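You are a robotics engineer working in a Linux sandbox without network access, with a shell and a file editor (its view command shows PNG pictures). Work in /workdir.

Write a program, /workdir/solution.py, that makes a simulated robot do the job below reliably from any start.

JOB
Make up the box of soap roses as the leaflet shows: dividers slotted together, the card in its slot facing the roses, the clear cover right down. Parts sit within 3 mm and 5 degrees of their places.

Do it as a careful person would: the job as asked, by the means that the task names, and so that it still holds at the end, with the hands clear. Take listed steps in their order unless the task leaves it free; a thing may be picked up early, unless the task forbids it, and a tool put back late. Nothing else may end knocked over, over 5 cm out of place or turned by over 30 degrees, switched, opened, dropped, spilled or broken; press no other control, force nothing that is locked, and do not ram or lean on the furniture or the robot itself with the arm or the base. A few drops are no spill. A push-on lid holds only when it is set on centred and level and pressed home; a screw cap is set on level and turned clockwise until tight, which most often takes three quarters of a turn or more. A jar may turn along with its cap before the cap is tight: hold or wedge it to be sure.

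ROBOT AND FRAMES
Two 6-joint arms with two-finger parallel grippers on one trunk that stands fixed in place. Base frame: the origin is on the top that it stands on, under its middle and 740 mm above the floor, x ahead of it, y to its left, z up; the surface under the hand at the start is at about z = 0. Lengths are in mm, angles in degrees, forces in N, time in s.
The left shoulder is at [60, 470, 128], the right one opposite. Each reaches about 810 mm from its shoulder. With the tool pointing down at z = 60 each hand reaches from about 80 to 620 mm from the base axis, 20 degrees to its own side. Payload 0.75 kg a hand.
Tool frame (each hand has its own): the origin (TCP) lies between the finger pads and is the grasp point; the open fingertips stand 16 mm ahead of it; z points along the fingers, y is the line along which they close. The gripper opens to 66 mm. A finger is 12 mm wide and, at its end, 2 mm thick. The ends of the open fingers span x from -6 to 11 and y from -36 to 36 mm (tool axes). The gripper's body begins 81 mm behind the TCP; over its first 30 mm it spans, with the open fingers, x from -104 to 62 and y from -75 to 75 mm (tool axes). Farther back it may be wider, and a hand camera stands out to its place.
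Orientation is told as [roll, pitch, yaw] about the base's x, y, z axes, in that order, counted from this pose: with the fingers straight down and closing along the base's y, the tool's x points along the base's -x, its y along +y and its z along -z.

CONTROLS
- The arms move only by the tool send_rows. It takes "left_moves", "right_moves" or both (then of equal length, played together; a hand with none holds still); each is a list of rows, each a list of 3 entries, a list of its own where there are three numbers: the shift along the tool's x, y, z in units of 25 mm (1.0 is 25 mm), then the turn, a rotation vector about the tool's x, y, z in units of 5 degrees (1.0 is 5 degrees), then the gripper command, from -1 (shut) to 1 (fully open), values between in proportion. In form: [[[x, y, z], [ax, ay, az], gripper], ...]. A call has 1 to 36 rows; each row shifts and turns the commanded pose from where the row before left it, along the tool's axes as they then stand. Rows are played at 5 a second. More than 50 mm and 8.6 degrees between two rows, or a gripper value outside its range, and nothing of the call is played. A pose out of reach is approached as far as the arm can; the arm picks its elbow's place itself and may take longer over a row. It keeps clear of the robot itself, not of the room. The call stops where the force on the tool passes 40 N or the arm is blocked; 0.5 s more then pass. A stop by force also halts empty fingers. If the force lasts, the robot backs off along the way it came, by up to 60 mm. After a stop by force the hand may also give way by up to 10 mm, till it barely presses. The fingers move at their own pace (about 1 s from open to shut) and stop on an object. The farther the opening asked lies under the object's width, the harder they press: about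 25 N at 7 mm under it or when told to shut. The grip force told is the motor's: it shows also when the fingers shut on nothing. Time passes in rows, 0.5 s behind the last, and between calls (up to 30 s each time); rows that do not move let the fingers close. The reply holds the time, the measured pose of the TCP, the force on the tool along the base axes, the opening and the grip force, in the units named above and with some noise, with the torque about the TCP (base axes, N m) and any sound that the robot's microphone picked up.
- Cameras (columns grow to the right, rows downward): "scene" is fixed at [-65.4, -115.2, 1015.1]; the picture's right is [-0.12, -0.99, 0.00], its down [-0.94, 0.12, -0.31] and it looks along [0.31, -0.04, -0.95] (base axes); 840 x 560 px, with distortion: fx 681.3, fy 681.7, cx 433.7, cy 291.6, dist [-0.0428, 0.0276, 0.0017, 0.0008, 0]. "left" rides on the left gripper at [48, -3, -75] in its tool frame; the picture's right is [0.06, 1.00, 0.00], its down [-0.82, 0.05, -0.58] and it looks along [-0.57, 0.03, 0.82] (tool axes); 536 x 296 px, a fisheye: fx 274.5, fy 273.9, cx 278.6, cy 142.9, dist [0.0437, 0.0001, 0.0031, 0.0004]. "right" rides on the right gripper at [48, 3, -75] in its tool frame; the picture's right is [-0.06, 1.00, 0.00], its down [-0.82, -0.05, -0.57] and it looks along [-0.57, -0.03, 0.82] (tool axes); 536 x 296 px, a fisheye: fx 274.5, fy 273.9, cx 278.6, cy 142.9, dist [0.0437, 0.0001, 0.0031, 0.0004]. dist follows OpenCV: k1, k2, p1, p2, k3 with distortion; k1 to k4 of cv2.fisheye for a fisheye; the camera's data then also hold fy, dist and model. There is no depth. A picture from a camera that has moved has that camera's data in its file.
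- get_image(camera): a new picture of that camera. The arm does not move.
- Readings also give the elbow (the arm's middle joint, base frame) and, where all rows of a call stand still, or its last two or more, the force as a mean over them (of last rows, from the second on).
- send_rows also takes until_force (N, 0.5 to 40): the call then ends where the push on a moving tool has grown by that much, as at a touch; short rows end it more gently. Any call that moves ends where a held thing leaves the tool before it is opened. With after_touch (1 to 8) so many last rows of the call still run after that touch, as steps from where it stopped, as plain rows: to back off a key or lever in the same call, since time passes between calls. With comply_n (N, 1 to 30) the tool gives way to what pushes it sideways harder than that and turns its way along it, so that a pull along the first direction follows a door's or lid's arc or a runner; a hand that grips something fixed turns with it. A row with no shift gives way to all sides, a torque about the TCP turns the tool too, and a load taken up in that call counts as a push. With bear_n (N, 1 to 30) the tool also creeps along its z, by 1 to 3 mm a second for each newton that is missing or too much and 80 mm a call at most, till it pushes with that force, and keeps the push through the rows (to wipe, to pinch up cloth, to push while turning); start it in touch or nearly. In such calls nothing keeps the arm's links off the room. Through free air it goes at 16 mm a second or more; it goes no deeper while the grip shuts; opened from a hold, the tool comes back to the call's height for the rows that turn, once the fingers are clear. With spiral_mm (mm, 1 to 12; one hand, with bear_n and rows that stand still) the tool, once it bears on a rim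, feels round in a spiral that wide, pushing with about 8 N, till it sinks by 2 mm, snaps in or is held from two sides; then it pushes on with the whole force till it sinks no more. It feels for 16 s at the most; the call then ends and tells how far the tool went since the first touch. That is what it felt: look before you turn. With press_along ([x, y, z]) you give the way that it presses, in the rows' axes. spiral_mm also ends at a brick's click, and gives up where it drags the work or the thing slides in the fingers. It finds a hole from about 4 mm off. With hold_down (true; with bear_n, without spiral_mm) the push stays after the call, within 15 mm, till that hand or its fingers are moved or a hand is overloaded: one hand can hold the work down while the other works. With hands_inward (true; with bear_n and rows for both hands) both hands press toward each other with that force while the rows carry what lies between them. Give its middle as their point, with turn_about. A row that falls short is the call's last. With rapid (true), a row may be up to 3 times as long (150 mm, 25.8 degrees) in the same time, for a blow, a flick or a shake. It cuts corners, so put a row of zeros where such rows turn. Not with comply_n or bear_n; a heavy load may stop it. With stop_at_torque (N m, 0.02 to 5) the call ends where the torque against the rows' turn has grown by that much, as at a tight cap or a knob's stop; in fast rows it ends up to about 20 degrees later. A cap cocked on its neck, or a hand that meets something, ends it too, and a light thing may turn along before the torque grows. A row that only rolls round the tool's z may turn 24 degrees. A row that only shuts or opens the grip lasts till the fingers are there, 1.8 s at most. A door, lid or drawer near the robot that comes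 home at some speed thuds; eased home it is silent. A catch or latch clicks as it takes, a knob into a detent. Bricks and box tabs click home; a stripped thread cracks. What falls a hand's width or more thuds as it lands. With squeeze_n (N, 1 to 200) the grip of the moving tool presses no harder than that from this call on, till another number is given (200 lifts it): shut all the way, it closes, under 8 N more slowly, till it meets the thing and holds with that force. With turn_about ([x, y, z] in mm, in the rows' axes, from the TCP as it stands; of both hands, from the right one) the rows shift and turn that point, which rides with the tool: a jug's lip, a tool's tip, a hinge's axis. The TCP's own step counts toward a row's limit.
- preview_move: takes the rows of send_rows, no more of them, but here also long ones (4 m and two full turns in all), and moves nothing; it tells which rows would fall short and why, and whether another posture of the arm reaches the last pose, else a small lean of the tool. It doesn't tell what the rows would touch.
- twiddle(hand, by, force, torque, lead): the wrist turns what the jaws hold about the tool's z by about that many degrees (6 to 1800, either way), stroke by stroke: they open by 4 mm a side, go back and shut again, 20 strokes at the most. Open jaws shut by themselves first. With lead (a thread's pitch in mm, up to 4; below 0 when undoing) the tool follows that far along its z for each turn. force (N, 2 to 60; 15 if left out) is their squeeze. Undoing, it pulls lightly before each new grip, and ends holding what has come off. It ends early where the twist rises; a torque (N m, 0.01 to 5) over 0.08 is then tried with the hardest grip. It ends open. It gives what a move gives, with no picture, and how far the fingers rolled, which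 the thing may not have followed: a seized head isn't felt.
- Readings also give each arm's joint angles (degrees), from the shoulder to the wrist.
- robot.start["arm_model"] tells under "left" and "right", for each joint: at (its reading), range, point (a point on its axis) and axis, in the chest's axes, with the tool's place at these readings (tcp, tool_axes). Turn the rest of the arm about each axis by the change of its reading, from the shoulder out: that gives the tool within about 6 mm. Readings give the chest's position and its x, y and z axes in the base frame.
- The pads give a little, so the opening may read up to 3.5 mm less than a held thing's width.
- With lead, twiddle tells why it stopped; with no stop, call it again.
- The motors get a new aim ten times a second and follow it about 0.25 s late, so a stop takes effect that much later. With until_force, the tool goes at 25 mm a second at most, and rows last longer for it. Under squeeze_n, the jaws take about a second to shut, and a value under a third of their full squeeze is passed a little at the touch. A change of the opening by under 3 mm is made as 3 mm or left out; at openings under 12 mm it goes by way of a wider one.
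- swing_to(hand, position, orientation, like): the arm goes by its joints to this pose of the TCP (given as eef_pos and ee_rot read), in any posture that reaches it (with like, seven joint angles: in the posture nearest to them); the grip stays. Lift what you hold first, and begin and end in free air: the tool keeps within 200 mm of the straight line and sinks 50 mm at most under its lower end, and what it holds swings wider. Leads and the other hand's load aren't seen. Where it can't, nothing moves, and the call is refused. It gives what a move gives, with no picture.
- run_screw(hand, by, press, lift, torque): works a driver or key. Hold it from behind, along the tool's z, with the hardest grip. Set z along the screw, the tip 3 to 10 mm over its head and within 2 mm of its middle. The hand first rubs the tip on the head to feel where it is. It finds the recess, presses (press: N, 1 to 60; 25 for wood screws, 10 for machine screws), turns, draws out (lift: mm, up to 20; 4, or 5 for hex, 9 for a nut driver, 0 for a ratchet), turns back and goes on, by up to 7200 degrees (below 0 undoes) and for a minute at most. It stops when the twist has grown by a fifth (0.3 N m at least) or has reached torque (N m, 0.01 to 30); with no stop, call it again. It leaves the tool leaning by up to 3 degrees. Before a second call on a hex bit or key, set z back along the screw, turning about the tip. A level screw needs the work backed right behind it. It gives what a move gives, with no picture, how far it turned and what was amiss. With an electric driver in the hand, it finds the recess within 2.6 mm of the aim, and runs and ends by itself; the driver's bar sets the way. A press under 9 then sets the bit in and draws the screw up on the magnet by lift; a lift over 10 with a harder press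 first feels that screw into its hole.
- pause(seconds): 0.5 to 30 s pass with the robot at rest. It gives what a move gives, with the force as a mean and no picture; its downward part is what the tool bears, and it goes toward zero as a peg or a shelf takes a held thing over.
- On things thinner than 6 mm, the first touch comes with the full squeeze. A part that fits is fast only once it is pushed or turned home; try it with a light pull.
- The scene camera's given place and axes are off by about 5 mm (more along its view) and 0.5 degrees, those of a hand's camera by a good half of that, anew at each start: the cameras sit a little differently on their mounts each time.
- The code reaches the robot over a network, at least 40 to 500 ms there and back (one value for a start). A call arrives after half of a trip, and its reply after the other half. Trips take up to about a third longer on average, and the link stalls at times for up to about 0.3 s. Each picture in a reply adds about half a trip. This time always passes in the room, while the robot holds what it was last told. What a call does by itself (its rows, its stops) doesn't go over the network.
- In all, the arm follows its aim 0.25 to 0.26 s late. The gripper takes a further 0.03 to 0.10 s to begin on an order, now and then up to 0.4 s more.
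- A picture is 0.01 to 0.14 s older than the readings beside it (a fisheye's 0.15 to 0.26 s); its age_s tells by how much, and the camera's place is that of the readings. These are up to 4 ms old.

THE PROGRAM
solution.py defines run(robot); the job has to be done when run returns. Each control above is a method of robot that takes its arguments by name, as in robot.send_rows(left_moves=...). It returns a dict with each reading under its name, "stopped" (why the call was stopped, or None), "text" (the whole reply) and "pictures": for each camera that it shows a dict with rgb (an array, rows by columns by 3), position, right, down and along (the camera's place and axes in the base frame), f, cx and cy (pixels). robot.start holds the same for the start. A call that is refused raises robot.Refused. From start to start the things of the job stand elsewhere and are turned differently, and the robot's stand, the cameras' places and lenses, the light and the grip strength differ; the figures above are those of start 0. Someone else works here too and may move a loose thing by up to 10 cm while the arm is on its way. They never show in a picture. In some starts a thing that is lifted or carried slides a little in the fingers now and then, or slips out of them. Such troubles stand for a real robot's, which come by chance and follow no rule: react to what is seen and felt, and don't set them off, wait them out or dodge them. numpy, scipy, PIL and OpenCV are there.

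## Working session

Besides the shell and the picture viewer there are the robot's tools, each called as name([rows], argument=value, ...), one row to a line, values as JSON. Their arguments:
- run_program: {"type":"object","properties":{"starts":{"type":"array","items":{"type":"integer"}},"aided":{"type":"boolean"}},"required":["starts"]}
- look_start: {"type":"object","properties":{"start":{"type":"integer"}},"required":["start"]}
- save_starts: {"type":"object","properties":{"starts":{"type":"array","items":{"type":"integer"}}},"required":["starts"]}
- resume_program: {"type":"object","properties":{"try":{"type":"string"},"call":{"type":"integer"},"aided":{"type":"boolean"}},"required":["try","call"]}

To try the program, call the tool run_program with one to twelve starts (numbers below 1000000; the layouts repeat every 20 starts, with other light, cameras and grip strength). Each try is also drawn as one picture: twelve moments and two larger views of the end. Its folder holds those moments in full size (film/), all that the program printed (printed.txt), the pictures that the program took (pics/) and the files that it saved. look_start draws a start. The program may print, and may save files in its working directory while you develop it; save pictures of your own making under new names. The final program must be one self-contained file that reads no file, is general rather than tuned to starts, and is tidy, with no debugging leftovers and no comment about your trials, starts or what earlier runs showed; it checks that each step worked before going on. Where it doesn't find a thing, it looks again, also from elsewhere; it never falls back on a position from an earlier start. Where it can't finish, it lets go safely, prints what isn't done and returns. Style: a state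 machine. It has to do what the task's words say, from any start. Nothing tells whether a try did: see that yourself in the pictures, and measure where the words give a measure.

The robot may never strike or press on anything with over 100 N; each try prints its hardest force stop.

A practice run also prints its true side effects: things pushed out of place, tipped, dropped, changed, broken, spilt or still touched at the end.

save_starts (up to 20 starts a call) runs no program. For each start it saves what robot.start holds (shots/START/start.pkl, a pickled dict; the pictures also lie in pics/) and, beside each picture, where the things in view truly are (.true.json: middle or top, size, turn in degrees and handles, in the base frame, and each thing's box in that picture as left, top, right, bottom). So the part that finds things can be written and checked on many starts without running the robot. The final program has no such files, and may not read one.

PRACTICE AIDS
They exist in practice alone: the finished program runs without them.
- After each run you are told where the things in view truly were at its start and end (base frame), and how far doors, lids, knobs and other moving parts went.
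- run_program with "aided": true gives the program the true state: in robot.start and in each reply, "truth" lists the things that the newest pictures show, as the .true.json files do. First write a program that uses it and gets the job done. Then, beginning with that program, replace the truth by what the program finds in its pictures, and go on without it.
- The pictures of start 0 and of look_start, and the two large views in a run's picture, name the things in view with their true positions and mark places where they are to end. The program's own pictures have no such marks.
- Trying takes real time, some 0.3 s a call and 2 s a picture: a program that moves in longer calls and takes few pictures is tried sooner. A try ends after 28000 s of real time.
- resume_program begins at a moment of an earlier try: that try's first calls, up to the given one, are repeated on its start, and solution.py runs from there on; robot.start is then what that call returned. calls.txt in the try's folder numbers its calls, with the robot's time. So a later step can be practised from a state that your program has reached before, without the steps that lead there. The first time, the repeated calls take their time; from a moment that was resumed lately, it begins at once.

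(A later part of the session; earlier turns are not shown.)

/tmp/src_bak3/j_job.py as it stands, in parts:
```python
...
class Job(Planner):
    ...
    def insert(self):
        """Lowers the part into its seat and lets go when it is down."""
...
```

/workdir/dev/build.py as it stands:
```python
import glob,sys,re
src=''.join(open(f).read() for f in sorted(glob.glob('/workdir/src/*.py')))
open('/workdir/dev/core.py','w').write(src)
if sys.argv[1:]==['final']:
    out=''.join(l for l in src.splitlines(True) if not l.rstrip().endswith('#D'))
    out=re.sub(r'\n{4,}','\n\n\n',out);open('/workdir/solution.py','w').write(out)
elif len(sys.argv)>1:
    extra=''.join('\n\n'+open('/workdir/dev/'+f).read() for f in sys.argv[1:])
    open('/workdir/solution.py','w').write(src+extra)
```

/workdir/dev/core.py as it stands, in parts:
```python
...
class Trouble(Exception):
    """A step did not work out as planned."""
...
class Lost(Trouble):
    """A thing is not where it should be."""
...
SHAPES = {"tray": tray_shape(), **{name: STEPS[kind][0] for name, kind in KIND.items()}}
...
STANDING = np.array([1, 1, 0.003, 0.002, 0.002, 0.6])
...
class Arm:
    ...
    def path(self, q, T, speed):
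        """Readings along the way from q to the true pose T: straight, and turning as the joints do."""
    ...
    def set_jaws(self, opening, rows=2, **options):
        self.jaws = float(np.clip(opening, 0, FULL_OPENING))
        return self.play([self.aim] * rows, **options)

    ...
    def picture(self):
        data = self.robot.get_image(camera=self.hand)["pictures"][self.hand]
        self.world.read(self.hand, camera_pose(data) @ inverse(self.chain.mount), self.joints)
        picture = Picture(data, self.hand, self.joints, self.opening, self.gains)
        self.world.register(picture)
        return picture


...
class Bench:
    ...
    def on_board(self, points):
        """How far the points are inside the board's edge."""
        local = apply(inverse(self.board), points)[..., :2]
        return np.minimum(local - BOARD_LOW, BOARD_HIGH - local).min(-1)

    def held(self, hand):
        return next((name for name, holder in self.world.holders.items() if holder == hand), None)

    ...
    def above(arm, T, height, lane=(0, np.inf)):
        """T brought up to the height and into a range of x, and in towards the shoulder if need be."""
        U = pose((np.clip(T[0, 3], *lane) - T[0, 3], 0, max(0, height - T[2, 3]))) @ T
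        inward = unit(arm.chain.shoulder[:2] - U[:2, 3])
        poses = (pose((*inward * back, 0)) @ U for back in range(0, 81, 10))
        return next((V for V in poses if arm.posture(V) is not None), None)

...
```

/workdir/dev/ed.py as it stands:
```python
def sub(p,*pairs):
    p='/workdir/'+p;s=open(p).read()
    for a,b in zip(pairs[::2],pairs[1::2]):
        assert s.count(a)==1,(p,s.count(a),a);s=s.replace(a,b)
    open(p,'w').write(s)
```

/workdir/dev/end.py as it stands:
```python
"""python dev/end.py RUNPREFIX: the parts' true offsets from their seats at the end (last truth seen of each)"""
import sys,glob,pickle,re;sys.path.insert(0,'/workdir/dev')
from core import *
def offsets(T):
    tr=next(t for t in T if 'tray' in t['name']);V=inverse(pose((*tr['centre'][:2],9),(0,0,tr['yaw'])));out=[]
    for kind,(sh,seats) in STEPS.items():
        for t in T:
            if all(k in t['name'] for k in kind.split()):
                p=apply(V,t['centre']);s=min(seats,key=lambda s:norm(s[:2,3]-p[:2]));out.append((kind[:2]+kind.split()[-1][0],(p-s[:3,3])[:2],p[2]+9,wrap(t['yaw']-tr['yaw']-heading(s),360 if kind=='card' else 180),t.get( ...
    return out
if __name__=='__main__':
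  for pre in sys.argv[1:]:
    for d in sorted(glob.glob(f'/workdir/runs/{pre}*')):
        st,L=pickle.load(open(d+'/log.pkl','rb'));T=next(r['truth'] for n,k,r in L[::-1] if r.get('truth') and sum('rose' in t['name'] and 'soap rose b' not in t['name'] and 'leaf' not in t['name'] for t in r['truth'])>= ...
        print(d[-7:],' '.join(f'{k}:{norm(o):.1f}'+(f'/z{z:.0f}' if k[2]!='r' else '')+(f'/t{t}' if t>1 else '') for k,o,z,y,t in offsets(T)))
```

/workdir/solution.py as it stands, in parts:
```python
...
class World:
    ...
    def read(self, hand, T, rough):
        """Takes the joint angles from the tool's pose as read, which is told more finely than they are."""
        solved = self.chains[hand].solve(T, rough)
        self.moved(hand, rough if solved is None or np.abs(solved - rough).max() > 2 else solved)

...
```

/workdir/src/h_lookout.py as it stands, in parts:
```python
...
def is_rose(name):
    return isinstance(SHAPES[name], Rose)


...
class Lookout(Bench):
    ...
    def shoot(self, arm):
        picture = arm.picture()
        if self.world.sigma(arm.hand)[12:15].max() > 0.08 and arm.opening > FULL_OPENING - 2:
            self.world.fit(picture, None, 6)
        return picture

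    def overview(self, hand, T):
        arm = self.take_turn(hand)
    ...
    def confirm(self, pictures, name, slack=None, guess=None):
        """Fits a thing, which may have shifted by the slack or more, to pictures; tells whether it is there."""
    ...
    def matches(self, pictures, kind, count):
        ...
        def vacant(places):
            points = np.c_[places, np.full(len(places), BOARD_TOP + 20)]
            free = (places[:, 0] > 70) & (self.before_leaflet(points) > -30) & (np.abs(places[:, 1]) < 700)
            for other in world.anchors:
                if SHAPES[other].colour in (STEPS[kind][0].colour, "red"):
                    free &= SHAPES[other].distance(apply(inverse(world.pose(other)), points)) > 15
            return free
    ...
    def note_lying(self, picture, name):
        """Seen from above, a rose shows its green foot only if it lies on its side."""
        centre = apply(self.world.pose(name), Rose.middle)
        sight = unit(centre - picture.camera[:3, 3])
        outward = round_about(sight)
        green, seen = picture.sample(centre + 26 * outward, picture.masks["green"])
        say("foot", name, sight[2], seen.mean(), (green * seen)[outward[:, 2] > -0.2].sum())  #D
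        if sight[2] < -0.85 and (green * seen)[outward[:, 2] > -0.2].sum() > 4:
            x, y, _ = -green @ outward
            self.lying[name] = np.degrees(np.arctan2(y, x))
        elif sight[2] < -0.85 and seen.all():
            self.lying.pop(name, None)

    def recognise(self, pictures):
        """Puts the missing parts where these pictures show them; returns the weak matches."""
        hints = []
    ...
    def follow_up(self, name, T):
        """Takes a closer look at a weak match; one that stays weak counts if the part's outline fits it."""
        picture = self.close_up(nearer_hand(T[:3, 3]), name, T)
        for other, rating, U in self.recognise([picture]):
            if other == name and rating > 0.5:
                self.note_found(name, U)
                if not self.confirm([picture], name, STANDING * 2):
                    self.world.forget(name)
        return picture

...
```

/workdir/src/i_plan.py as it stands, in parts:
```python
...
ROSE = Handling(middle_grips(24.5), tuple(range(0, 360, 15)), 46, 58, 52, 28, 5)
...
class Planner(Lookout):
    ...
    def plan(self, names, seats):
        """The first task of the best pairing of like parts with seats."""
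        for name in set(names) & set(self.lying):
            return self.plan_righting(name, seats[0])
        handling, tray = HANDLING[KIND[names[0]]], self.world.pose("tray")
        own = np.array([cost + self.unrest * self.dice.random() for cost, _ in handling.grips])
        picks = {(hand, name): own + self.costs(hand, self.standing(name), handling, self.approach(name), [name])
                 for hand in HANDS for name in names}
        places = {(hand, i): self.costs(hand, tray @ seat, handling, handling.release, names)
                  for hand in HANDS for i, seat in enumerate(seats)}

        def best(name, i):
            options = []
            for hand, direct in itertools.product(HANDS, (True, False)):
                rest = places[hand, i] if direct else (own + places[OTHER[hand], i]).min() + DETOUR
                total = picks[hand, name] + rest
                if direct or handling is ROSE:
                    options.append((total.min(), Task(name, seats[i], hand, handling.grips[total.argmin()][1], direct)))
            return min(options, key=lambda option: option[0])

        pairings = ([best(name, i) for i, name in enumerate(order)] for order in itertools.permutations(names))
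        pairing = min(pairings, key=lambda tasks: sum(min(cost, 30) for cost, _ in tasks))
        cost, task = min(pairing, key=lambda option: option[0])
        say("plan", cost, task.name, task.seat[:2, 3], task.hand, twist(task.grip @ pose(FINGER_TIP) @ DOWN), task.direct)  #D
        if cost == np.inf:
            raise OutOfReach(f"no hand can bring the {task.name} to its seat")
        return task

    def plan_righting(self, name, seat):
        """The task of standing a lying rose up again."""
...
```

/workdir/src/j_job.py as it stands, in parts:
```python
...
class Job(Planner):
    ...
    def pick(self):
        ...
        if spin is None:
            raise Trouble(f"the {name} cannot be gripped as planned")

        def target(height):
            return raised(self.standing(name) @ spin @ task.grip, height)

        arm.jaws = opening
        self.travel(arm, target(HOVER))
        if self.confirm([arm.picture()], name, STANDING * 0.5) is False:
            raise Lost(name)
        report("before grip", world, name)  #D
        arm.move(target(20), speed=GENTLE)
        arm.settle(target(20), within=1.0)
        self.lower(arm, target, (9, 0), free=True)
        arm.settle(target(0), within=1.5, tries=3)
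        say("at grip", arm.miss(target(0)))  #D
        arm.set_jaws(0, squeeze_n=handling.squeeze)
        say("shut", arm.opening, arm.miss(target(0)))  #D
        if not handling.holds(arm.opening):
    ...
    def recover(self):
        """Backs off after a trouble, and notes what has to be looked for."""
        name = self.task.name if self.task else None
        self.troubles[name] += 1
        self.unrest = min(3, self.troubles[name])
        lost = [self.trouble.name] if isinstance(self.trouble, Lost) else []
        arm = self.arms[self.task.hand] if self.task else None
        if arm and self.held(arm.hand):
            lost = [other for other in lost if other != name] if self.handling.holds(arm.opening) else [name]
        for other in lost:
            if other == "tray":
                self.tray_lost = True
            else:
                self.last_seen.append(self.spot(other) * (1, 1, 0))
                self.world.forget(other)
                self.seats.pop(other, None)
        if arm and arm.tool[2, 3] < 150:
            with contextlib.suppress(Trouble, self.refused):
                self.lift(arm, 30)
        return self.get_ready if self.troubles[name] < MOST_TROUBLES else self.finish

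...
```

```bash
cd /workdir && export OMP_NUM_THREADS=1 OPENBLAS_NUM_THREADS=1 && cp -r src /tmp/src_bak10 && python - <<'EOF'
import sys;sys.path.insert(0,'dev')
from ed import sub
sub('src/j_job.py',
'''        if self.confirm([arm.picture()], name, STANDING * 0.5) is False:
            raise Lost(name)
''','''        picture = arm.picture()
        if self.confirm([picture], name, STANDING * 0.5) is False:
            raise Lost(name)
        if handling is ROSE and self.note_lying(picture, name):
            raise Trouble(f"the {name} lies on its side")
''',
'''        if arm and self.held(arm.hand):
            lost =''','''        if arm and self.held(arm.hand):
            arm.set_jaws(arm.jaws, rows=8)      # jaws that have lost their load take a while to shut
            lost =''')
sub('src/h_lookout.py',
'''"""Seen from above, a rose shows its green foot only if it lies on its side."""''',
'''"""Tells whether a rose lies on its side: only then does it show its green foot from above."""''',
'''            self.lying.pop(name, None)

    def recognise''','''            self.lying.pop(name, None)
        return name in self.lying

    def recognise''',
'''            for other in world.anchors:
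                if SHAPES[other].colour in''','''            if self.clips and "rose" in kind:
                free &= self.on_board(points) > -130
            for other in world.anchors:
                if SHAPES[other].colour in''',
'''            if other == name and rating > 0.5:''','''            if other == name and rating > (0.3 if is_rose(name) else 0.5):''')
sub('src/i_plan.py',
'''        for name in set(names) & set(self.lying):
            return self.plan_righting(name, seats[0])
''','''        lying = [name for name in names if name in self.lying]
        if lying:
            return self.plan_righting(lying[0], seats[0])
''')
EOF
grep -n "foot\|before grip\|TOPPLED\|!!\|== pick\|plan" runs/030_start340/debug.txt | cut -c1-170 | head -90
```

```text
32:[36] plan 0.0 pink rose 3 [  0. -35.] right [ 0.   0.  24.5  0.   0.   0. ] True
34:[36] == pick
36:[39] foot pink rose 3 -0.98 1.0 0.0
38:[41] before grip pink rose 3 [-152.5  -52.3   20.6] -88.0 r0.0 p0.0 true [-150.1  -53.6   21. ] 0 t0 tray [ 291.5 -170.7  -91.7]
49:[55] TOPPLED pink rose 3 [283.53 -20.08   9.01] -160.54 [('pink soap', [289.0, -24.0, 30.0], 109.0, 73), ('purple so', [246.0, 52.0, 29.0], -41.0, 0), ('pink soap', [2
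55:[62] plan 0.0 pink rose 3 [  0. -35.] right [ 0.   0.  24.5  0.   0.   0. ] True
57:[62] == pick
59:[64] foot pink rose 3 -0.99 1.0 9.84
60:[64] !! the pink rose 3 does not stand as it seemed to
65:[65] plan righting 1.55 pink rose 3 right [   0.      0.     24.5    61.56   -0.   -169.14]
67:[65] == pick
69:[67] foot pink rose 3 -0.99 1.0 9.66
71:[69] before grip pink rose 3 [-143.5  -15.    20.5] -89.9 r0.0 p0.0 true [-144.9   -9.5   21. ] 20 t73 tray [ 292.2 -170.7  -91.6]
84:[88] plan 0.7 pink rose 3 [63. 29.] right [ 0.   0.  24.5  0.   0.   0. ] True
86:[88] == pick
88:[90] foot pink rose 3 -0.98 1.0 0.0
90:[92] before grip pink rose 3 [-160.9  -24.9   20.6] -73.3 r0.0 p0.0 true [-159.6  -25.8   21. ] 3 t0 tray [ 293.8 -170.9  -91.7]
120:[118] plan 2.25 pink rose 1 [  0. -35.] right [  0.    0.   24.5   0.  -24.    0. ] True
122:[118] == pick
124:[121] foot pink rose 1 -0.98 1.0 0.0
126:[123] before grip pink rose 1 [-290.6  -52.2   20.6] -88.7 r0.0 p0.0 true [-290.1  -54.1   21. ] -80 t0 tray [ 294.4 -171.1  -91.5]
137:[138] TOPPLED pink rose 1 [227.77 121.67   9.01] -166.71 [('pink soap', [323.0, -234.0, 40.0], 135.0, 0), ('purple so', [246.0, 52.0, 29.0], -41.0, 0), ('pink soap', 
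161:[172] plan 3.06 pink rose 2 [-63.  29.] left [  0.    0.   24.5   0.  -24.    0. ] True
163:[172] == pick
165:[174] foot pink rose 2 -0.99 1.0 0.0
167:[177] before grip pink rose 2 [-291.5  151.7   20.6] -89.5 r0.0 p0.0 true [-290.7  150.9   21. ] 20 t0 tray [ 293.5 -171.   -91.6]
177:[187] !! the left hand is held up on its way down
190:[200] plan 1.04 pink rose 2 [-63.  29.] right [ 0.   0.  24.5  0.   0.   0. ] True
192:[200] == pick
195:[203] !! the pink rose 2 is not where it should be
203:[208] plan 4.49 pink rose 2 [  0. -35.] right [  0.    0.   24.5   0.  -24.    0. ] True
205:[208] == pick
207:[210] foot pink rose 2 -0.69 1.0 0.0
209:[212] before grip pink rose 2 [-291.3  -82.8   20.6] 87.7 r0.0 p0.0 true [-292.7  -78.1   20. ] -10 t74 tray [ 293.5 -171.3  -91.6]
239:[242] plan 1.36 pink rose 1 [-63.  29.] right [  0.    0.   24.5   0.  -12.    0. ] True
241:[242] == pick
243:[245] foot pink rose 1 -0.98 1.0 0.0
245:[247] before grip pink rose 1 [-263.   -30.6   20.6] -88.2 r0.0 p0.0 true [-264.  -27.   21.] -22 t0 tray [ 292.6 -171.6  -91.9]
275:[272] plan 0.18 purple rose 3 [ 63. -35.] right [ 0.   0.  24.5  0.   0.   0. ] True
277:[272] == pick
279:[275] foot purple rose 3 -0.98 1.0 0.0
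281:[277] before grip purple rose 3 [-217.2  -55.7   20.6] -87.5 r0.0 p0.0 true [-219.  -50.   20.] 48 t0 tray [ 293.  -171.2  -91.9]
292:[292] TOPPLED purple rose 3 [265.34  40.5    9.01] -110.88 [('pink soap', [321.0, -234.0, 40.0], 135.0, 0), ('purple so', [258.0, 48.0, 29.0], -160.0, 74), ('pink soa
298:[296] plan 0.14 purple rose 3 [ 63. -35.] right [ 0.   0.  24.5  0.   0.   0. ] True
300:[296] == pick
302:[300] foot purple rose 3 -0.98 1.0 12.22
303:[300] !! the purple rose 3 does not stand as it seemed to
308:[301] plan righting 0.08 purple rose 3 left [   0.      0.     24.5    46.59   -0.   -173.87]
310:[301] == pick
312:[305] foot purple rose 3 -0.99 1.0 12.48
314:[308] before grip purple rose 3 [-210.8  -41.8   20.5] -87.4 r0.0 p0.0 true [-217.  -36.   20.] -70 t74 tray [ 292.6 -171.1  -91.6]
327:[327] plan 1.22 purple rose 3 [ 63. -35.] right [ 0.   0.  24.5  0.   0.   0. ] True
329:[327] == pick
331:[331] foot purple rose 3 -0.99 1.0 0.0
333:[333] before grip purple rose 3 [-174.8  -48.6   20.6] 76.7 r0.0 p0.0 true [-175.  -49.   20.] 61 t0 tray [ 292.9 -171.5  -91.7]
363:[356] plan 2.66 purple rose 1 [ 0. 29.] right [  0.    0.   24.5   0.  -24.    0. ] True
365:[356] == pick
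367:[358] foot purple rose 1 -0.64 1.0 1.7
369:[360] before grip purple rose 1 [-293.9   24.    20.6] -88.4 r0.0 p0.0 true [-291.   27.   20.] -34 t0 tray [ 292.8 -172.   -91.4]
399:[382] plan 3.24 purple rose 2 [-63. -35.] left [  0.    0.   24.5   0.  -24.    0. ] True
401:[382] == pick
403:[386] foot purple rose 2 -0.98 1.0 0.0
405:[388] before grip purple rose 2 [-292.5   88.4   20.6] -88.5 r0.0 p0.0 true [-289.   91.   20.] 69 t0 tray [ 292.5 -172.1  -91.3]
```

```bash
cd /workdir && python dev/build.py final && python dev/lint.py; python dev/build.py rec.py && python -c "import ast;ast.parse(open('solution.py').read())" && grep -c topple solution.py; wc -l solution.py
```

```text
undefined set()
no such attr set()
unused {'__add__'}
long []
0
2208 solution.py
```

run_program(starts=[319,314,340,343,351,352,355,356,357,358,362,364], aided=true)

```text
start 319: the program ran to its end; ended at 1065 s after 523 calls; force stops 0; side effects: none; picture: runs/031_start319/film.png
truly, at the start (base frame, mm): gift tray middle [298.0, -150.0, 27.0], turned -90.0 degrees; long divider middle [445.0, -150.0, 23.0], turned -90.0 degrees; short divider middle [400.0, 0.0, 23.0], turned 0.0 degrees; short divider middle [400.0, 50.0, 23.0], turned 0.0 degrees; pink soap rose middle [245.0, 0.0, 30.0], turned -90.0 degrees; purple soap rose middle [245.0, 70.0, 29.0], turned -40.0 degrees; pink soap rose middle [245.0, 140.0, 30.0], turned 10.0 degrees; purple soap rose middle [315.0, 140.0, 29.0], turned 60.0 degrees; pink soap rose middle [450.0, 140.0, 30.0], turned 110.0 degrees; purple soap rose middle [383.0, 140.0, 29.0], turned 160.0 degrees; message card middle [444.0, -365.0, 38.0], turned -90.0 degrees; clear cover middle [294.0, -470.0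, 52.0], turned -124.0 degrees; soap rose board middle [340.0, -150.0, 9.0], turned -90.0 degrees; soap rose leaflet middle [621.0, -220.0, 133.0], turned -90.0 degrees
truly, at the end (base frame, mm): gift tray middle [299.0, -149.0, 27.0], turned -90.0 degrees; long divider middle [296.0, -149.0, 33.0], turned -90.0 degrees; short divider middle [296.0, -118.0, 33.0], turned 0.0 degrees; short divider middle [296.0, -181.0, 33.0], turned 0.0 degrees; pink soap rose middle [264.0, -149.0, 40.0], turned -136.0 degrees; purple soap rose middle [263.0, -211.0, 39.0], turned -38.0 degrees; pink soap rose middle [327.0, -213.0, 40.0], turned 69.0 degrees; purple soap rose middle [328.0, -148.0, 39.0], turned -150.0 degrees; pink soap rose middle [328.0, -85.0, 40.0], turned -30.0 degrees; purple soap rose middle [264.0, -87.0, 39.0], turned 115.0 degrees; message card middle [363.0, -149.0, 48.0], turned -90.0 degrees; clear cover middle [300.0, -148.0, 62.0], turned 90.0 degrees; soap rose board middle [340.0, -150.0, 9.0], turned -90.0 degrees
The box is made up.

start 314: the program ran to its end; ended at 1138 s after 517 calls; force stops 0; side effects: none; picture: runs/031_start314/film.png
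truly, at the start (base frame, mm): gift tray middle [282.0, -201.0, 27.0], turned 27.0 degrees; long divider middle [458.0, -168.0, 23.0], turned -89.0 degrees; short divider middle [411.0, -18.0, 23.0], turned 1.0 degrees; short divider middle [410.0, 32.0, 23.0], turned 1.0 degrees; pink soap rose middle [256.0, -20.0, 30.0], turned -89.0 degrees; purple soap rose middle [255.0, 50.0, 29.0], turned -39.0 degrees; pink soap rose middle [254.0, 120.0, 30.0], turned 11.0 degrees; purple soap rose middle [324.0, 121.0, 29.0], turned 61.0 degrees; pink soap rose middle [460.0, 137.0, 30.0], turned 7.0 degrees; purple soap rose middle [392.0, 121.0, 29.0], turned 161.0 degrees; message card middle [459.0, -383.0, 38.0], turned -89.0 degrees; clear cover middle [331.0, -404.0, 52.0], turned 1.0 degrees; soap rose board middle [353.0, -169.0, 9.0], turned -89.0 degrees; soap rose leaflet middle [611.0, -131.0, 133.0], turned -90.0 degrees; kraft stock box middle [688.0, 204.0, 23.0], turned -88.0 degrees; kraft stock box middle [688.0, 296.0, 23.0], turned -94.0 degrees
truly, at the end (base frame, mm): gift tray middle [288.0, -203.0, 27.0], turned 28.0 degrees; long divider middle [290.0, -206.0, 33.0], turned -152.0 degrees; short divider middle [318.0, -191.0, 33.0], turned 118.0 degrees; short divider middle [262.0, -221.0, 33.0], turned 118.0 degrees; pink soap rose middle [304.0, -235.0, 40.0], turned -106.0 degrees; purple soap rose middle [361.0, -204.0, 39.0], turned 122.0 degrees; pink soap rose middle [219.0, -208.0, 39.0], turned -65.0 degrees; purple soap rose middle [276.0, -178.0, 39.0], turned 164.0 degrees; pink soap rose middle [330.0, -148.0, 39.0], turned 171.0 degrees; purple soap rose middle [249.0, -266.0, 39.0], turned 145.0 degrees; message card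 middle [257.0, -148.0, 48.0], turned 28.0 degrees; clear cover middle [288.0, -203.0, 62.0], turned 28.0 degrees; soap rose board middle [353.0, -169.0, 9.0], turned -89.0 degrees
The box is made up.

start 340: the program ran to its end; ended at 877 s after 448 calls; force stops 0; side effects: none; picture: runs/031_start340/film.png
truly, at the start (base frame, mm): gift tray middle [296.0, -169.0, 27.0], turned -91.0 degrees; long divider middle [443.0, -170.0, 23.0], turned -91.0 degrees; short divider middle [400.0, -20.0, 23.0], turned -1.0 degrees; short divider middle [401.0, 30.0, 23.0], turned -1.0 degrees; pink soap rose middle [245.0, -18.0, 30.0], turned -91.0 degrees; purple soap rose middle [246.0, 52.0, 29.0], turned -41.0 degrees; pink soap rose middle [247.0, 122.0, 30.0], turned 9.0 degrees; purple soap rose middle [317.0, 121.0, 29.0], turned 59.0 degrees; pink soap rose middle [452.0, 119.0, 30.0], turned 109.0 degrees; purple soap rose middle [385.0, 120.0, 29.0], turned 159.0 degrees; message card middle [440.0, -385.0, 38.0], turned -91.0 degrees; clear cover middle [304.0, -504.0, 52.0], turned -13.0 degrees; soap rose board middle [338.0, -169.0, 9.0], turned -91.0 degrees; soap rose leaflet middle [598.0, -96.0, 133.0], turned -91.0 degrees; kraft stock box middle [688.0, 204.0, 23.0], turned -88.0 degrees
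truly, at the end (base frame, mm): gift tray middle [297.0, -167.0, 27.0], turned -91.0 degrees; long divider middle [294.0, -167.0, 33.0], turned -91.0 degrees; short divider middle [295.0, -135.0, 33.0], turned -1.0 degrees; short divider middle [294.0, -198.0, 33.0], turned -1.0 degrees; pink soap rose middle [262.0, -167.0, 40.0], turned 43.0 degrees; purple soap rose middle [262.0, -231.0, 39.0], turned -14.0 degrees; pink soap rose middle [324.0, -230.0, 40.0], turned 84.0 degrees; purple soap rose middle [326.0, -168.0, 39.0], turned 43.0 degrees; pink soap rose middle [326.0, -106.0, 40.0], turned 61.0 degrees; purple soap rose middle [263.0, -103.0, 39.0], turned 113.0 degrees; message card middle [363.0, -168.0, 48.0], turned -91.0 degrees; clear cover middle [297.0, -167.0, 62.0], turned 89.0 degrees; soap rose board middle [338.0, -171.0, 9.0], turned -91.0 degrees
The box is made up.

start 343: the program ran to its end; ended at 915 s after 471 calls; force stops 0; side effects: none; picture: runs/031_start343/film.png
truly, at the start (base frame, mm): gift tray middle [278.0, -33.0, 27.0], turned -98.0 degrees; long divider middle [424.0, -53.0, 23.0], turned -98.0 degrees; short divider middle [400.0, 101.0, 23.0], turned -8.0 degrees; short divider middle [407.0, 151.0, 23.0], turned -8.0 degrees; pink soap rose middle [247.0, 123.0, 30.0], turned -98.0 degrees; purple soap rose middle [256.0, 192.0, 29.0], turned -48.0 degrees; pink soap rose middle [266.0, 262.0, 30.0], turned 2.0 degrees; purple soap rose middle [335.0, 252.0, 29.0], turned 52.0 degrees; pink soap rose middle [469.0, 233.0, 30.0], turned 102.0 degrees; purple soap rose middle [403.0, 242.0, 29.0], turned 152.0 degrees; message card middle [393.0, -266.0, 38.0], turned -98.0 degrees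; clear cover middle [240.0, -287.0, 52.0], turned 78.0 degrees; soap rose board middle [320.0, -39.0, 9.0], turned -98.0 degrees; soap rose leaflet middle [620.0, -37.0, 133.0], turned -88.0 degrees
truly, at the end (base frame, mm): gift tray middle [281.0, -40.0, 27.0], turned -97.0 degrees; long divider middle [278.0, -39.0, 33.0], turned -97.0 degrees; short divider middle [274.0, -71.0, 33.0], turned -6.0 degrees; short divider middle [281.0, -8.0, 33.0], turned 173.0 degrees; pink soap rose middle [303.0, -106.0, 40.0], turned -31.0 degrees; purple soap rose middle [311.0, -44.0, 39.0], turned 98.0 degrees; pink soap rose middle [316.0, 18.0, 40.0], turned 43.0 degrees; purple soap rose middle [254.0, 26.0, 39.0], turned 89.0 degrees; pink soap rose middle [246.0, -36.0, 40.0], turned -37.0 degrees; purple soap rose middle [239.0, -97.0, 39.0], turned 100.0 degrees; message card middle [346.0, -47.0, 48.0], turned -97.0 degrees; clear cover middle [281.0, -40.0, 62.0], turned 84.0 degrees
The box is made up.

start 351: the program ran to its end; ended at 1165 s after 519 calls; force stops 0; side effects: none; picture: runs/031_start351/film.png
truly, at the start (base frame, mm): gift tray middle [311.0, -246.0, 27.0], turned -4.0 degrees; long divider middle [457.0, -147.0, 23.0], turned -90.0 degrees; short divider middle [412.0, 3.0, 23.0], turned 0.0 degrees; short divider middle [412.0, 53.0, 23.0], turned 0.0 degrees; pink soap rose middle [257.0, 3.0, 30.0], turned -90.0 degrees; purple soap rose middle [257.0, 73.0, 29.0], turned -40.0 degrees; pink soap rose middle [257.0, 143.0, 30.0], turned 10.0 degrees; purple soap rose middle [327.0, 143.0, 29.0], turned 60.0 degrees; pink soap rose middle [462.0, 143.0, 30.0], turned 110.0 degrees; purple soap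 rose middle [395.0, 143.0, 29.0], turned 160.0 degrees; message card middle [456.0, -362.0, 38.0], turned -90.0 degrees; clear cover middle [316.0, -451.0, 52.0], turned 171.0 degrees; soap rose board middle [352.0, -147.0, 9.0], turned -90.0 degrees; soap rose leaflet middle [606.0, -143.0, 133.0], turned -91.0 degrees; kraft stock box middle [688.0, 204.0, 23.0], turned -88.0 degrees
truly, at the end (base frame, mm): gift tray middle [316.0, -247.0, 27.0], turned -4.0 degrees; long divider middle [316.0, -250.0, 33.0], turned 176.0 degrees; short divider middle [284.0, -248.0, 33.0], turned 86.0 degrees; short divider middle [347.0, -252.0, 33.0], turned -94.0 degrees; pink soap rose middle [381.0, -222.0, 40.0], turned -41.0 degrees; purple soap rose middle [253.0, -278.0, 39.0], turned -74.0 degrees; pink soap rose middle [256.0, -214.0, 40.0], turned -112.0 degrees; purple soap rose middle [319.0, -217.0, 39.0], turned -5.0 degrees; pink soap rose middle [314.0, -283.0, 40.0], turned 62.0 degrees; purple soap rose middle [378.0, -286.0, 39.0], turned 115.0 degrees; message card middle [321.0, -183.0, 48.0], turned -4.0 degrees; clear cover middle [317.0, -248.0, 62.0], turned 176.0 degrees; soap rose board middle [352.0, -147.0, 9.0], turned -90.0 degrees
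The box is made up.

start 352: the program ran to its end; ended at 1037 s after 526 calls; force stops 0; side effects: none; picture: runs/031_start352/film.png
truly, at the start (base frame, mm): gift tray middle [260.0, -139.0, 27.0], turned -16.0 degrees; long divider middle [442.0, -141.0, 23.0], turned -91.0 degrees; short divider middle [401.0, 10.0, 23.0], turned -1.0 degrees; short divider middle [402.0, 60.0, 23.0], turned -1.0 degrees; pink soap rose middle [246.0, 14.0, 30.0], turned -91.0 degrees; purple soap rose middle [248.0, 84.0, 29.0], turned -41.0 degrees; pink soap rose middle [250.0, 154.0, 30.0], turned 9.0 degrees; purple soap rose middle [320.0, 152.0, 29.0], turned 59.0 degrees; pink soap rose middle [455.0, 149.0, 30.0], turned 109.0 degrees; purple soap rose middle [388.0, 150.0, 29.0], turned 159.0 degrees; message card middle [435.0, -356.0, 38.0], turned -91.0 degrees; clear cover middle [296.0, -421.0, 52.0], turned -146.0 degrees; soap rose board middle [337.0, -138.0, 9.0], turned -91.0 degrees; soap rose leaflet middle [609.0, -159.0, 133.0], turned -90.0 degrees; kraft stock box middle [688.0, 204.0, 23.0], turned -88.0 degrees
truly, at the end (base frame, mm): gift tray middle [261.0, -137.0, 27.0], turned -17.0 degrees; long divider middle [261.0, -140.0, 33.0], turned 163.0 degrees; short divider middle [291.0, -149.0, 33.0], turned 73.0 degrees; short divider middle [230.0, -131.0, 33.0], turned -107.0 degrees; pink soap rose middle [250.0, -171.0, 40.0], turned -64.0 degrees; purple soap rose middle [312.0, -189.0, 39.0], turned 13.0 degrees; pink soap rose middle [211.0, -91.0, 39.0], turned -54.0 degrees; purple soap rose middle [191.0, -151.0, 39.0], turned -99.0 degrees; pink soap rose middle [329.0, -127.0, 40.0], turned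 -47.0 degrees; purple soap rose middle [270.0, -109.0, 39.0], turned 88.0 degrees; message card middle [280.0, -76.0, 48.0], turned -17.0 degrees; clear cover middle [262.0, -137.0, 62.0], turned 163.0 degrees; soap rose board middle [338.0, -136.0, 9.0], turned -91.0 degrees
The box is made up.

start 355: the program ran to its end; ended at 1123 s after 519 calls; force stops 0; side effects: none; picture: runs/031_start355/film.png
truly, at the start (base frame, mm): gift tray middle [224.0, -132.0, 27.0], turned -149.0 degrees; long divider middle [411.0, -110.0, 23.0], turned -89.0 degrees; short divider middle [364.0, 39.0, 23.0], turned 1.0 degrees; short divider middle [363.0, 89.0, 23.0], turned 1.0 degrees; pink soap rose middle [209.0, 37.0, 30.0], turned -89.0 degrees; purple soap rose middle [208.0, 107.0, 29.0], turned -39.0 degrees; pink soap rose middle [207.0, 177.0, 30.0], turned 11.0 degrees; purple soap rose middle [277.0, 178.0, 29.0], turned 61.0 degrees; pink soap rose middle [412.0, 180.0, 30.0], turned 111.0 degrees; purple soap rose middle [345.0, 179.0, 29.0], turned 161.0 degrees; message card middle [412.0, -325.0, 38.0], turned -89.0 degrees; clear cover middle [283.0, -347.0, 52.0], turned 1.0 degrees; soap rose board middle [306.0, -112.0, 9.0], turned -89.0 degrees; soap rose leaflet middle [567.0, -148.0, 133.0], turned -91.0 degrees; kraft stock box middle [638.0, 254.0, 23.0], turned -88.0 degrees; kraft stock box middle [638.0, 346.0, 23.0], turned -94.0 degrees
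truly, at the end (base frame, mm): gift tray middle [225.0, -132.0, 27.0], turned -149.0 degrees; long divider middle [224.0, -129.0, 33.0], turned -149.0 degrees; short divider middle [197.0, -146.0, 33.0], turned -59.0 degrees; short divider middle [250.0, -113.0, 33.0], turned -59.0 degrees; pink soap rose middle [295.0, -124.0, 40.0], turned -102.0 degrees; purple soap rose middle [153.0, -134.0, 39.0], turned -128.0 degrees; pink soap rose middle [209.0, -102.0, 40.0], turned -93.0 degrees; purple soap rose middle [240.0, -157.0, 39.0], turned 153.0 degrees; pink soap rose middle [187.0, -188.0, 39.0], turned -144.0 degrees; purple soap rose middle [262.0, -70.0, 39.0], turned -31.0 degrees; message card middle [258.0, -186.0, 48.0], turned -149.0 degrees; clear cover middle [225.0, -132.0, 62.0], turned 31.0 degrees; soap rose board middle [305.0, -111.0, 9.0], turned -89.0 degrees
The box is made up.

start 356: the program ran to its end; ended at 1148 s after 564 calls; force stops 0; side effects: none; picture: runs/031_start356/film.png
truly, at the start (base frame, mm): gift tray middle [277.0, -76.0, 27.0], turned -178.0 degrees; long divider middle [450.0, -99.0, 23.0], turned -89.0 degrees; short divider middle [403.0, 50.0, 23.0], turned 1.0 degrees; short divider middle [402.0, 100.0, 23.0], turned 1.0 degrees; pink soap rose middle [248.0, 48.0, 30.0], turned -89.0 degrees; purple soap rose middle [247.0, 118.0, 29.0], turned -39.0 degrees; pink soap rose middle [246.0, 188.0, 30.0], turned 11.0 degrees; purple soap rose middle [316.0, 189.0, 29.0], turned 61.0 degrees; pink soap rose middle [450.0, 191.0, 30.0], turned 111.0 degrees; purple soap rose middle [384.0, 190.0, 29.0], turned 161.0 degrees; message card middle [453.0, -314.0, 38.0], turned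 -89.0 degrees; clear cover middle [307.0, -422.0, 51.0], turned -37.0 degrees; soap rose board middle [345.0, -101.0, 9.0], turned -89.0 degrees; soap rose leaflet middle [603.0, -96.0, 133.0], turned -88.0 degrees; kraft stock box middle [688.0, 254.0, 23.0], turned -88.0 degrees; kraft stock box middle [688.0, 346.0, 23.0], turned -94.0 degrees
truly, at the end (base frame, mm): gift tray middle [278.0, -75.0, 27.0], turned -177.0 degrees; long divider middle [278.0, -71.0, 33.0], turned -177.0 degrees; short divider middle [246.0, -73.0, 33.0], turned -87.0 degrees; short divider middle [309.0, -69.0, 33.0], turned -87.0 degrees; pink soap rose middle [341.0, -100.0, 40.0], turned -58.0 degrees; purple soap rose middle [279.0, -102.0, 39.0], turned -82.0 degrees; pink soap rose middle [276.0, -40.0, 40.0], turned 70.0 degrees; purple soap rose middle [339.0, -36.0, 39.0], turned 110.0 degrees; pink soap rose middle [217.0, -106.0, 39.0], turned -20.0 degrees; purple soap rose middle [214.0, -43.0, 39.0], turned -60.0 degrees; message card middle [280.0, -139.0, 48.0], turned -178.0 degrees; clear cover middle [279.0, -74.0, 62.0], turned -177.0 degrees; soap rose board middle [345.0, -101.0, 9.0], turned -89.0 degrees
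The box is made up.

start 357: the program ran to its end; ended at 937 s after 484 calls; force stops 0; side effects: none; picture: runs/031_start357/film.png
truly, at the start (base frame, mm): gift tray middle [326.0, -191.0, 27.0], turned -72.0 degrees; long divider middle [453.0, -170.0, 23.0], turned -91.0 degrees; short divider middle [412.0, -18.0, 23.0], turned -1.0 degrees; short divider middle [413.0, 31.0, 23.0], turned -1.0 degrees; pink soap rose middle [257.0, -15.0, 30.0], turned -91.0 degrees; purple soap rose middle [259.0, 55.0, 29.0], turned -41.0 degrees; pink soap rose middle [260.0, 125.0, 30.0], turned 9.0 degrees; purple soap rose middle [330.0, 124.0, 29.0], turned 59.0 degrees; pink soap rose middle [465.0, 120.0, 30.0], turned 109.0 degrees; purple soap rose middle [398.0, 122.0, 29.0], turned 159.0 degrees; message card middle [446.0, -384.0, 38.0], turned -91.0 degrees; clear cover middle [317.0, -401.0, 52.0], turned -1.0 degrees; soap rose board middle [348.0, -167.0, 9.0], turned -91.0 degrees; soap rose leaflet middle [611.0, -141.0, 133.0], turned -88.0 degrees; kraft stock box middle [688.0, 204.0, 23.0], turned -88.0 degrees
truly, at the end (base frame, mm): gift tray middle [329.0, -190.0, 27.0], turned -73.0 degrees; long divider middle [326.0, -191.0, 33.0], turned 107.0 degrees; short divider middle [316.0, -161.0, 33.0], turned 17.0 degrees; short divider middle [335.0, -221.0, 33.0], turned 17.0 degrees; pink soap rose middle [337.0, -121.0, 40.0], turned -29.0 degrees; purple soap rose middle [357.0, -182.0, 39.0], turned -83.0 degrees; pink soap rose middle [375.0, -242.0, 40.0], turned 83.0 degrees; purple soap rose middle [276.0, -140.0, 39.0], turned -149.0 degrees; pink soap rose middle [295.0, -200.0, 40.0], turned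 -9.0 degrees; purple soap rose middle [313.0, -260.0, 39.0], turned 137.0 degrees; message card middle [392.0, -171.0, 48.0], turned -73.0 degrees; clear cover middle [330.0, -190.0, 62.0], turned -73.0 degrees; soap rose board middle [349.0, -168.0, 9.0], turned -92.0 degrees
The box is made up.

start 358: the program ran to its end; ended at 1015 s after 528 calls; force stops 0; side effects: none; picture: runs/031_start358/film.png
truly, at the start (base frame, mm): gift tray middle [327.0, -168.0, 27.0], turned -93.0 degrees; long divider middle [456.0, -137.0, 23.0], turned -90.0 degrees; short divider middle [412.0, 14.0, 23.0], turned 0.0 degrees; short divider middle [413.0, 64.0, 23.0], turned 0.0 degrees; pink soap rose middle [257.0, 15.0, 30.0], turned -90.0 degrees; purple soap rose middle [258.0, 85.0, 29.0], turned -40.0 degrees; pink soap rose middle [259.0, 155.0, 30.0], turned 10.0 degrees; purple soap rose middle [329.0, 154.0, 29.0], turned 60.0 degrees; pink soap rose middle [464.0, 153.0, 30.0], turned 110.0 degrees; purple soap rose middle [397.0, 154.0, 29.0], turned 160.0 degrees; message card middle [453.0, -352.0, 38.0], turned -90.0 degrees; clear cover middle [324.0, -371.0, 52.0], turned 0.0 degrees; soap rose board middle [351.0, -136.0, 9.0], turned -90.0 degrees; soap rose leaflet middle [613.0, -113.0, 133.0], turned -90.0 degrees; kraft stock box middle [688.0, 254.0, 23.0], turned -88.0 degrees
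truly, at the end (base frame, mm): gift tray middle [328.0, -166.0, 27.0], turned -93.0 degrees; long divider middle [325.0, -166.0, 33.0], turned 87.0 degrees; short divider middle [323.0, -197.0, 33.0], turned -3.0 degrees; short divider middle [326.0, -134.0, 33.0], turned -2.0 degrees; pink soap rose middle [360.0, -104.0, 40.0], turned -48.0 degrees; purple soap rose middle [291.0, -228.0, 39.0], turned -74.0 degrees; pink soap rose middle [294.0, -165.0, 40.0], turned 142.0 degrees; purple soap rose middle [357.0, -167.0, 39.0], turned -153.0 degrees; pink soap rose middle [354.0, -229.0, 40.0], turned -121.0 degrees; purple soap rose middle [295.0, -101.0, 39.0], turned -66.0 degrees; message card middle [393.0, -169.0, 48.0], turned -93.0 degrees; clear cover middle [328.0, -167.0, 62.0], turned -92.0 degrees; soap rose board middle [351.0, -136.0, 9.0], turned -90.0 degrees
The box is made up.

start 362: the program ran to its end; ended at 1195 s after 552 calls; force stops 0; side effects: none; picture: runs/031_start362/film.png
truly, at the start (base frame, mm): gift tray middle [257.0, -134.0, 27.0], turned -104.0 degrees; long divider middle [410.0, -117.0, 23.0], turned -89.0 degrees; short divider middle [363.0, 33.0, 23.0], turned 1.0 degrees; short divider middle [362.0, 83.0, 23.0], turned 1.0 degrees; pink soap rose middle [208.0, 31.0, 30.0], turned -89.0 degrees; purple soap rose middle [207.0, 101.0, 29.0], turned -39.0 degrees; pink soap rose middle [206.0, 171.0, 30.0], turned 11.0 degrees; purple soap rose middle [276.0, 172.0, 29.0], turned 61.0 degrees; pink soap rose middle [411.0, 173.0, 30.0], turned 111.0 degrees; purple soap rose middle [344.0, 172.0, 29.0], turned 161.0 degrees; message card middle [411.0, -332.0, 38.0], turned -89.0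 degrees; clear cover middle [299.0, -431.0, 52.0], turned -54.0 degrees; soap rose board middle [305.0, -118.0, 9.0], turned -89.0 degrees; soap rose leaflet middle [570.0, -116.0, 133.0], turned -88.0 degrees; kraft stock box middle [638.0, 254.0, 23.0], turned -88.0 degrees; kraft stock box middle [638.0, 346.0, 23.0], turned -94.0 degrees
truly, at the end (base frame, mm): gift tray middle [258.0, -135.0, 27.0], turned -104.0 degrees; long divider middle [255.0, -134.0, 33.0], turned -104.0 degrees; short divider middle [248.0, -165.0, 33.0], turned -14.0 degrees; short divider middle [263.0, -104.0, 33.0], turned -14.0 degrees; pink soap rose middle [272.0, -204.0, 40.0], turned -141.0 degrees; purple soap rose middle [209.0, -187.0, 39.0], turned -82.0 degrees; pink soap rose middle [300.0, -80.0, 40.0], turned -47.0 degrees; purple soap rose middle [287.0, -142.0, 39.0], turned -156.0 degrees; pink soap rose middle [224.0, -128.0, 40.0], turned -38.0 degrees; purple soap rose middle [240.0, -66.0, 39.0], turned -165.0 degrees; message card middle [319.0, -151.0, 48.0], turned -104.0 degrees; clear cover middle [258.0, -135.0, 62.0], turned -104.0 degrees; soap rose board middle [304.0, -119.0, 9.0], turned -89.0 degrees
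The box is made up.

start 364: the program ran to its end; ended at 1087 s after 547 calls; force stops 0; side effects: none; picture: runs/031_start364/film.png
truly, at the start (base frame, mm): gift tray middle [315.0, -148.0, 27.0], turned -88.0 degrees; long divider middle [462.0, -142.0, 23.0], turned -88.0 degrees; short divider middle [411.0, 6.0, 23.0], turned 2.0 degrees; short divider middle [409.0, 56.0, 23.0], turned 2.0 degrees; pink soap rose middle [256.0, 0.0, 30.0], turned -88.0 degrees; purple soap rose middle [254.0, 70.0, 29.0], turned -38.0 degrees; pink soap rose middle [251.0, 140.0, 30.0], turned 12.0 degrees; purple soap rose middle [321.0, 143.0, 29.0], turned 62.0 degrees; pink soap rose middle [456.0, 148.0, 30.0], turned 112.0 degrees; purple soap rose middle [389.0, 145.0, 29.0], turned 162.0 degrees; message card middle [468.0, -357.0, 38.0], turned -88.0 degrees; clear cover middle [313.0, -444.0, 51.0], turned -22.0 degrees; soap rose board middle [357.0, -146.0, 9.0], turned -88.0 degrees; soap rose leaflet middle [621.0, -178.0, 133.0], turned -91.0 degrees
truly, at the end (base frame, mm): gift tray middle [315.0, -147.0, 27.0], turned -88.0 degrees; long divider middle [312.0, -147.0, 33.0], turned 92.0 degrees; short divider middle [311.0, -115.0, 33.0], turned 2.0 degrees; short divider middle [314.0, -178.0, 33.0], turned 2.0 degrees; pink soap rose middle [340.0, -83.0, 40.0], turned 48.0 degrees; purple soap rose middle [283.0, -210.0, 39.0], turned -36.0 degrees; pink soap rose middle [347.0, -209.0, 40.0], turned 74.0 degrees; purple soap rose middle [344.0, -146.0, 39.0], turned -146.0 degrees; pink soap rose middle [279.0, -148.0, 40.0], turned 157.0 degrees; purple soap rose middle [277.0, -86.0, 39.0], turned 119.0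 degrees; message card middle [380.0, -145.0, 48.0], turned -88.0 degrees; clear cover middle [316.0, -147.0, 62.0], turned -88.0 degrees; soap rose board middle [356.0, -146.0, 9.0], turned -88.0 degrees
The box is made up.
```

```bash
cd /workdir && export OMP_NUM_THREADS=1 OPENBLAS_NUM_THREADS=1; python dev/end.py 031; grep -H '!!\|stray' runs/031_*/debug.txt | cut -c1-200
```

```text
tart314 lod:0.7/z33 shd:0.8/z33 shd:0.7/z33 cac:1.8/z48 pir:1.2 pir:1.1 pir:0.2 pur:1.0 pur:1.7 pur:2.5 coc:0.0/z62
tart319 lod:0.0/z33 shd:0.5/z33 shd:0.5/z33 cac:0.0/z48 pir:0.0 pir:1.4 pir:1.0 pur:1.4 pur:1.0 pur:1.0 coc:1.4/z62
tart340 lod:0.1/z33 shd:0.6/z33 shd:0.7/z33 cac:2.0/z48/t3 pir:0.6 pir:1.0 pir:1.8 pur:2.0 pur:0.5 pur:0.4 coc:0.0/z62
tart343 lod:0.6/z33 shd:0.2/z33 shd:0.9/z33 cac:1.7/z48 pir:0.9 pir:1.8 pir:0.4 pur:1.3 pur:0.8 pur:1.3 coc:0.0/z62
tart351 lod:0.2/z33 shd:0.4/z33 shd:0.3/z33 cac:0.6/z48 pir:0.5 pir:0.9 pir:1.2 pur:2.3 pur:1.4 pur:1.6 coc:1.4/z62
tart352 lod:0.9/z33 shd:0.8/z33 shd:0.3/z33 cac:0.4/z48 pir:0.9 pir:1.8 pir:1.0 pur:1.0 pur:1.2 pur:0.6 coc:1.0/z62
tart355 lod:0.7/z33 shd:0.6/z33 shd:0.5/z33 cac:0.9/z48/t3 pir:1.1 pir:2.0 pir:1.7 pur:0.4 pur:0.2 pur:1.1 coc:0.0/z62
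tart356 lod:1.0/z33 shd:0.8/z33 shd:1.4/z33 cac:1.4/z48 pir:1.6 pir:0.2 pir:1.3 pur:2.0 pur:0.8 pur:0.8 coc:1.4/z62
tart357 lod:0.2/z33 shd:1.0/z33 shd:0.3/z33 cac:1.8/z48/t4 pir:1.3 pir:0.3 pir:0.6 pur:0.5 pur:1.1 pur:1.1 coc:1.0/z62
tart358 lod:0.2/z33 shd:0.5/z33 shd:0.8/z33 cac:1.1/z48 pir:0.7 pir:1.3 pir:1.5 pur:1.6 pur:0.5 pur:1.4 coc:1.0/z62
tart362 lod:0.3/z33 shd:0.6/z33 shd:0.4/z33 cac:1.2/z48/t2 pir:1.4 pir:1.6 pir:1.5 pur:0.7 pur:0.9 pur:0.9 coc:0.0/z62
tart364 lod:0.1/z33 shd:0.6/z33 shd:1.1/z33 cac:1.1/z48 pir:1.8 pir:0.8 pir:1.0 pur:1.4 pur:0.0 pur:1.1 coc:1.0/z62
runs/031_start314/debug.txt:[135] !! the short divider 1 is not where it should be
runs/031_start343/debug.txt:[439] !! the cover has caught on an edge
runs/031_start352/debug.txt:[329] !! the purple rose 1 is not where it should be
runs/031_start355/debug.txt:[286] !! the pink rose 3 is not where it should be
runs/031_start356/debug.txt:[235] !! the pink rose 3 is not where it should be
runs/031_start356/debug.txt:[520] !! the right hand did not come up freely
runs/031_start362/debug.txt:[147] !! the short divider 1 has caught on an edge
```

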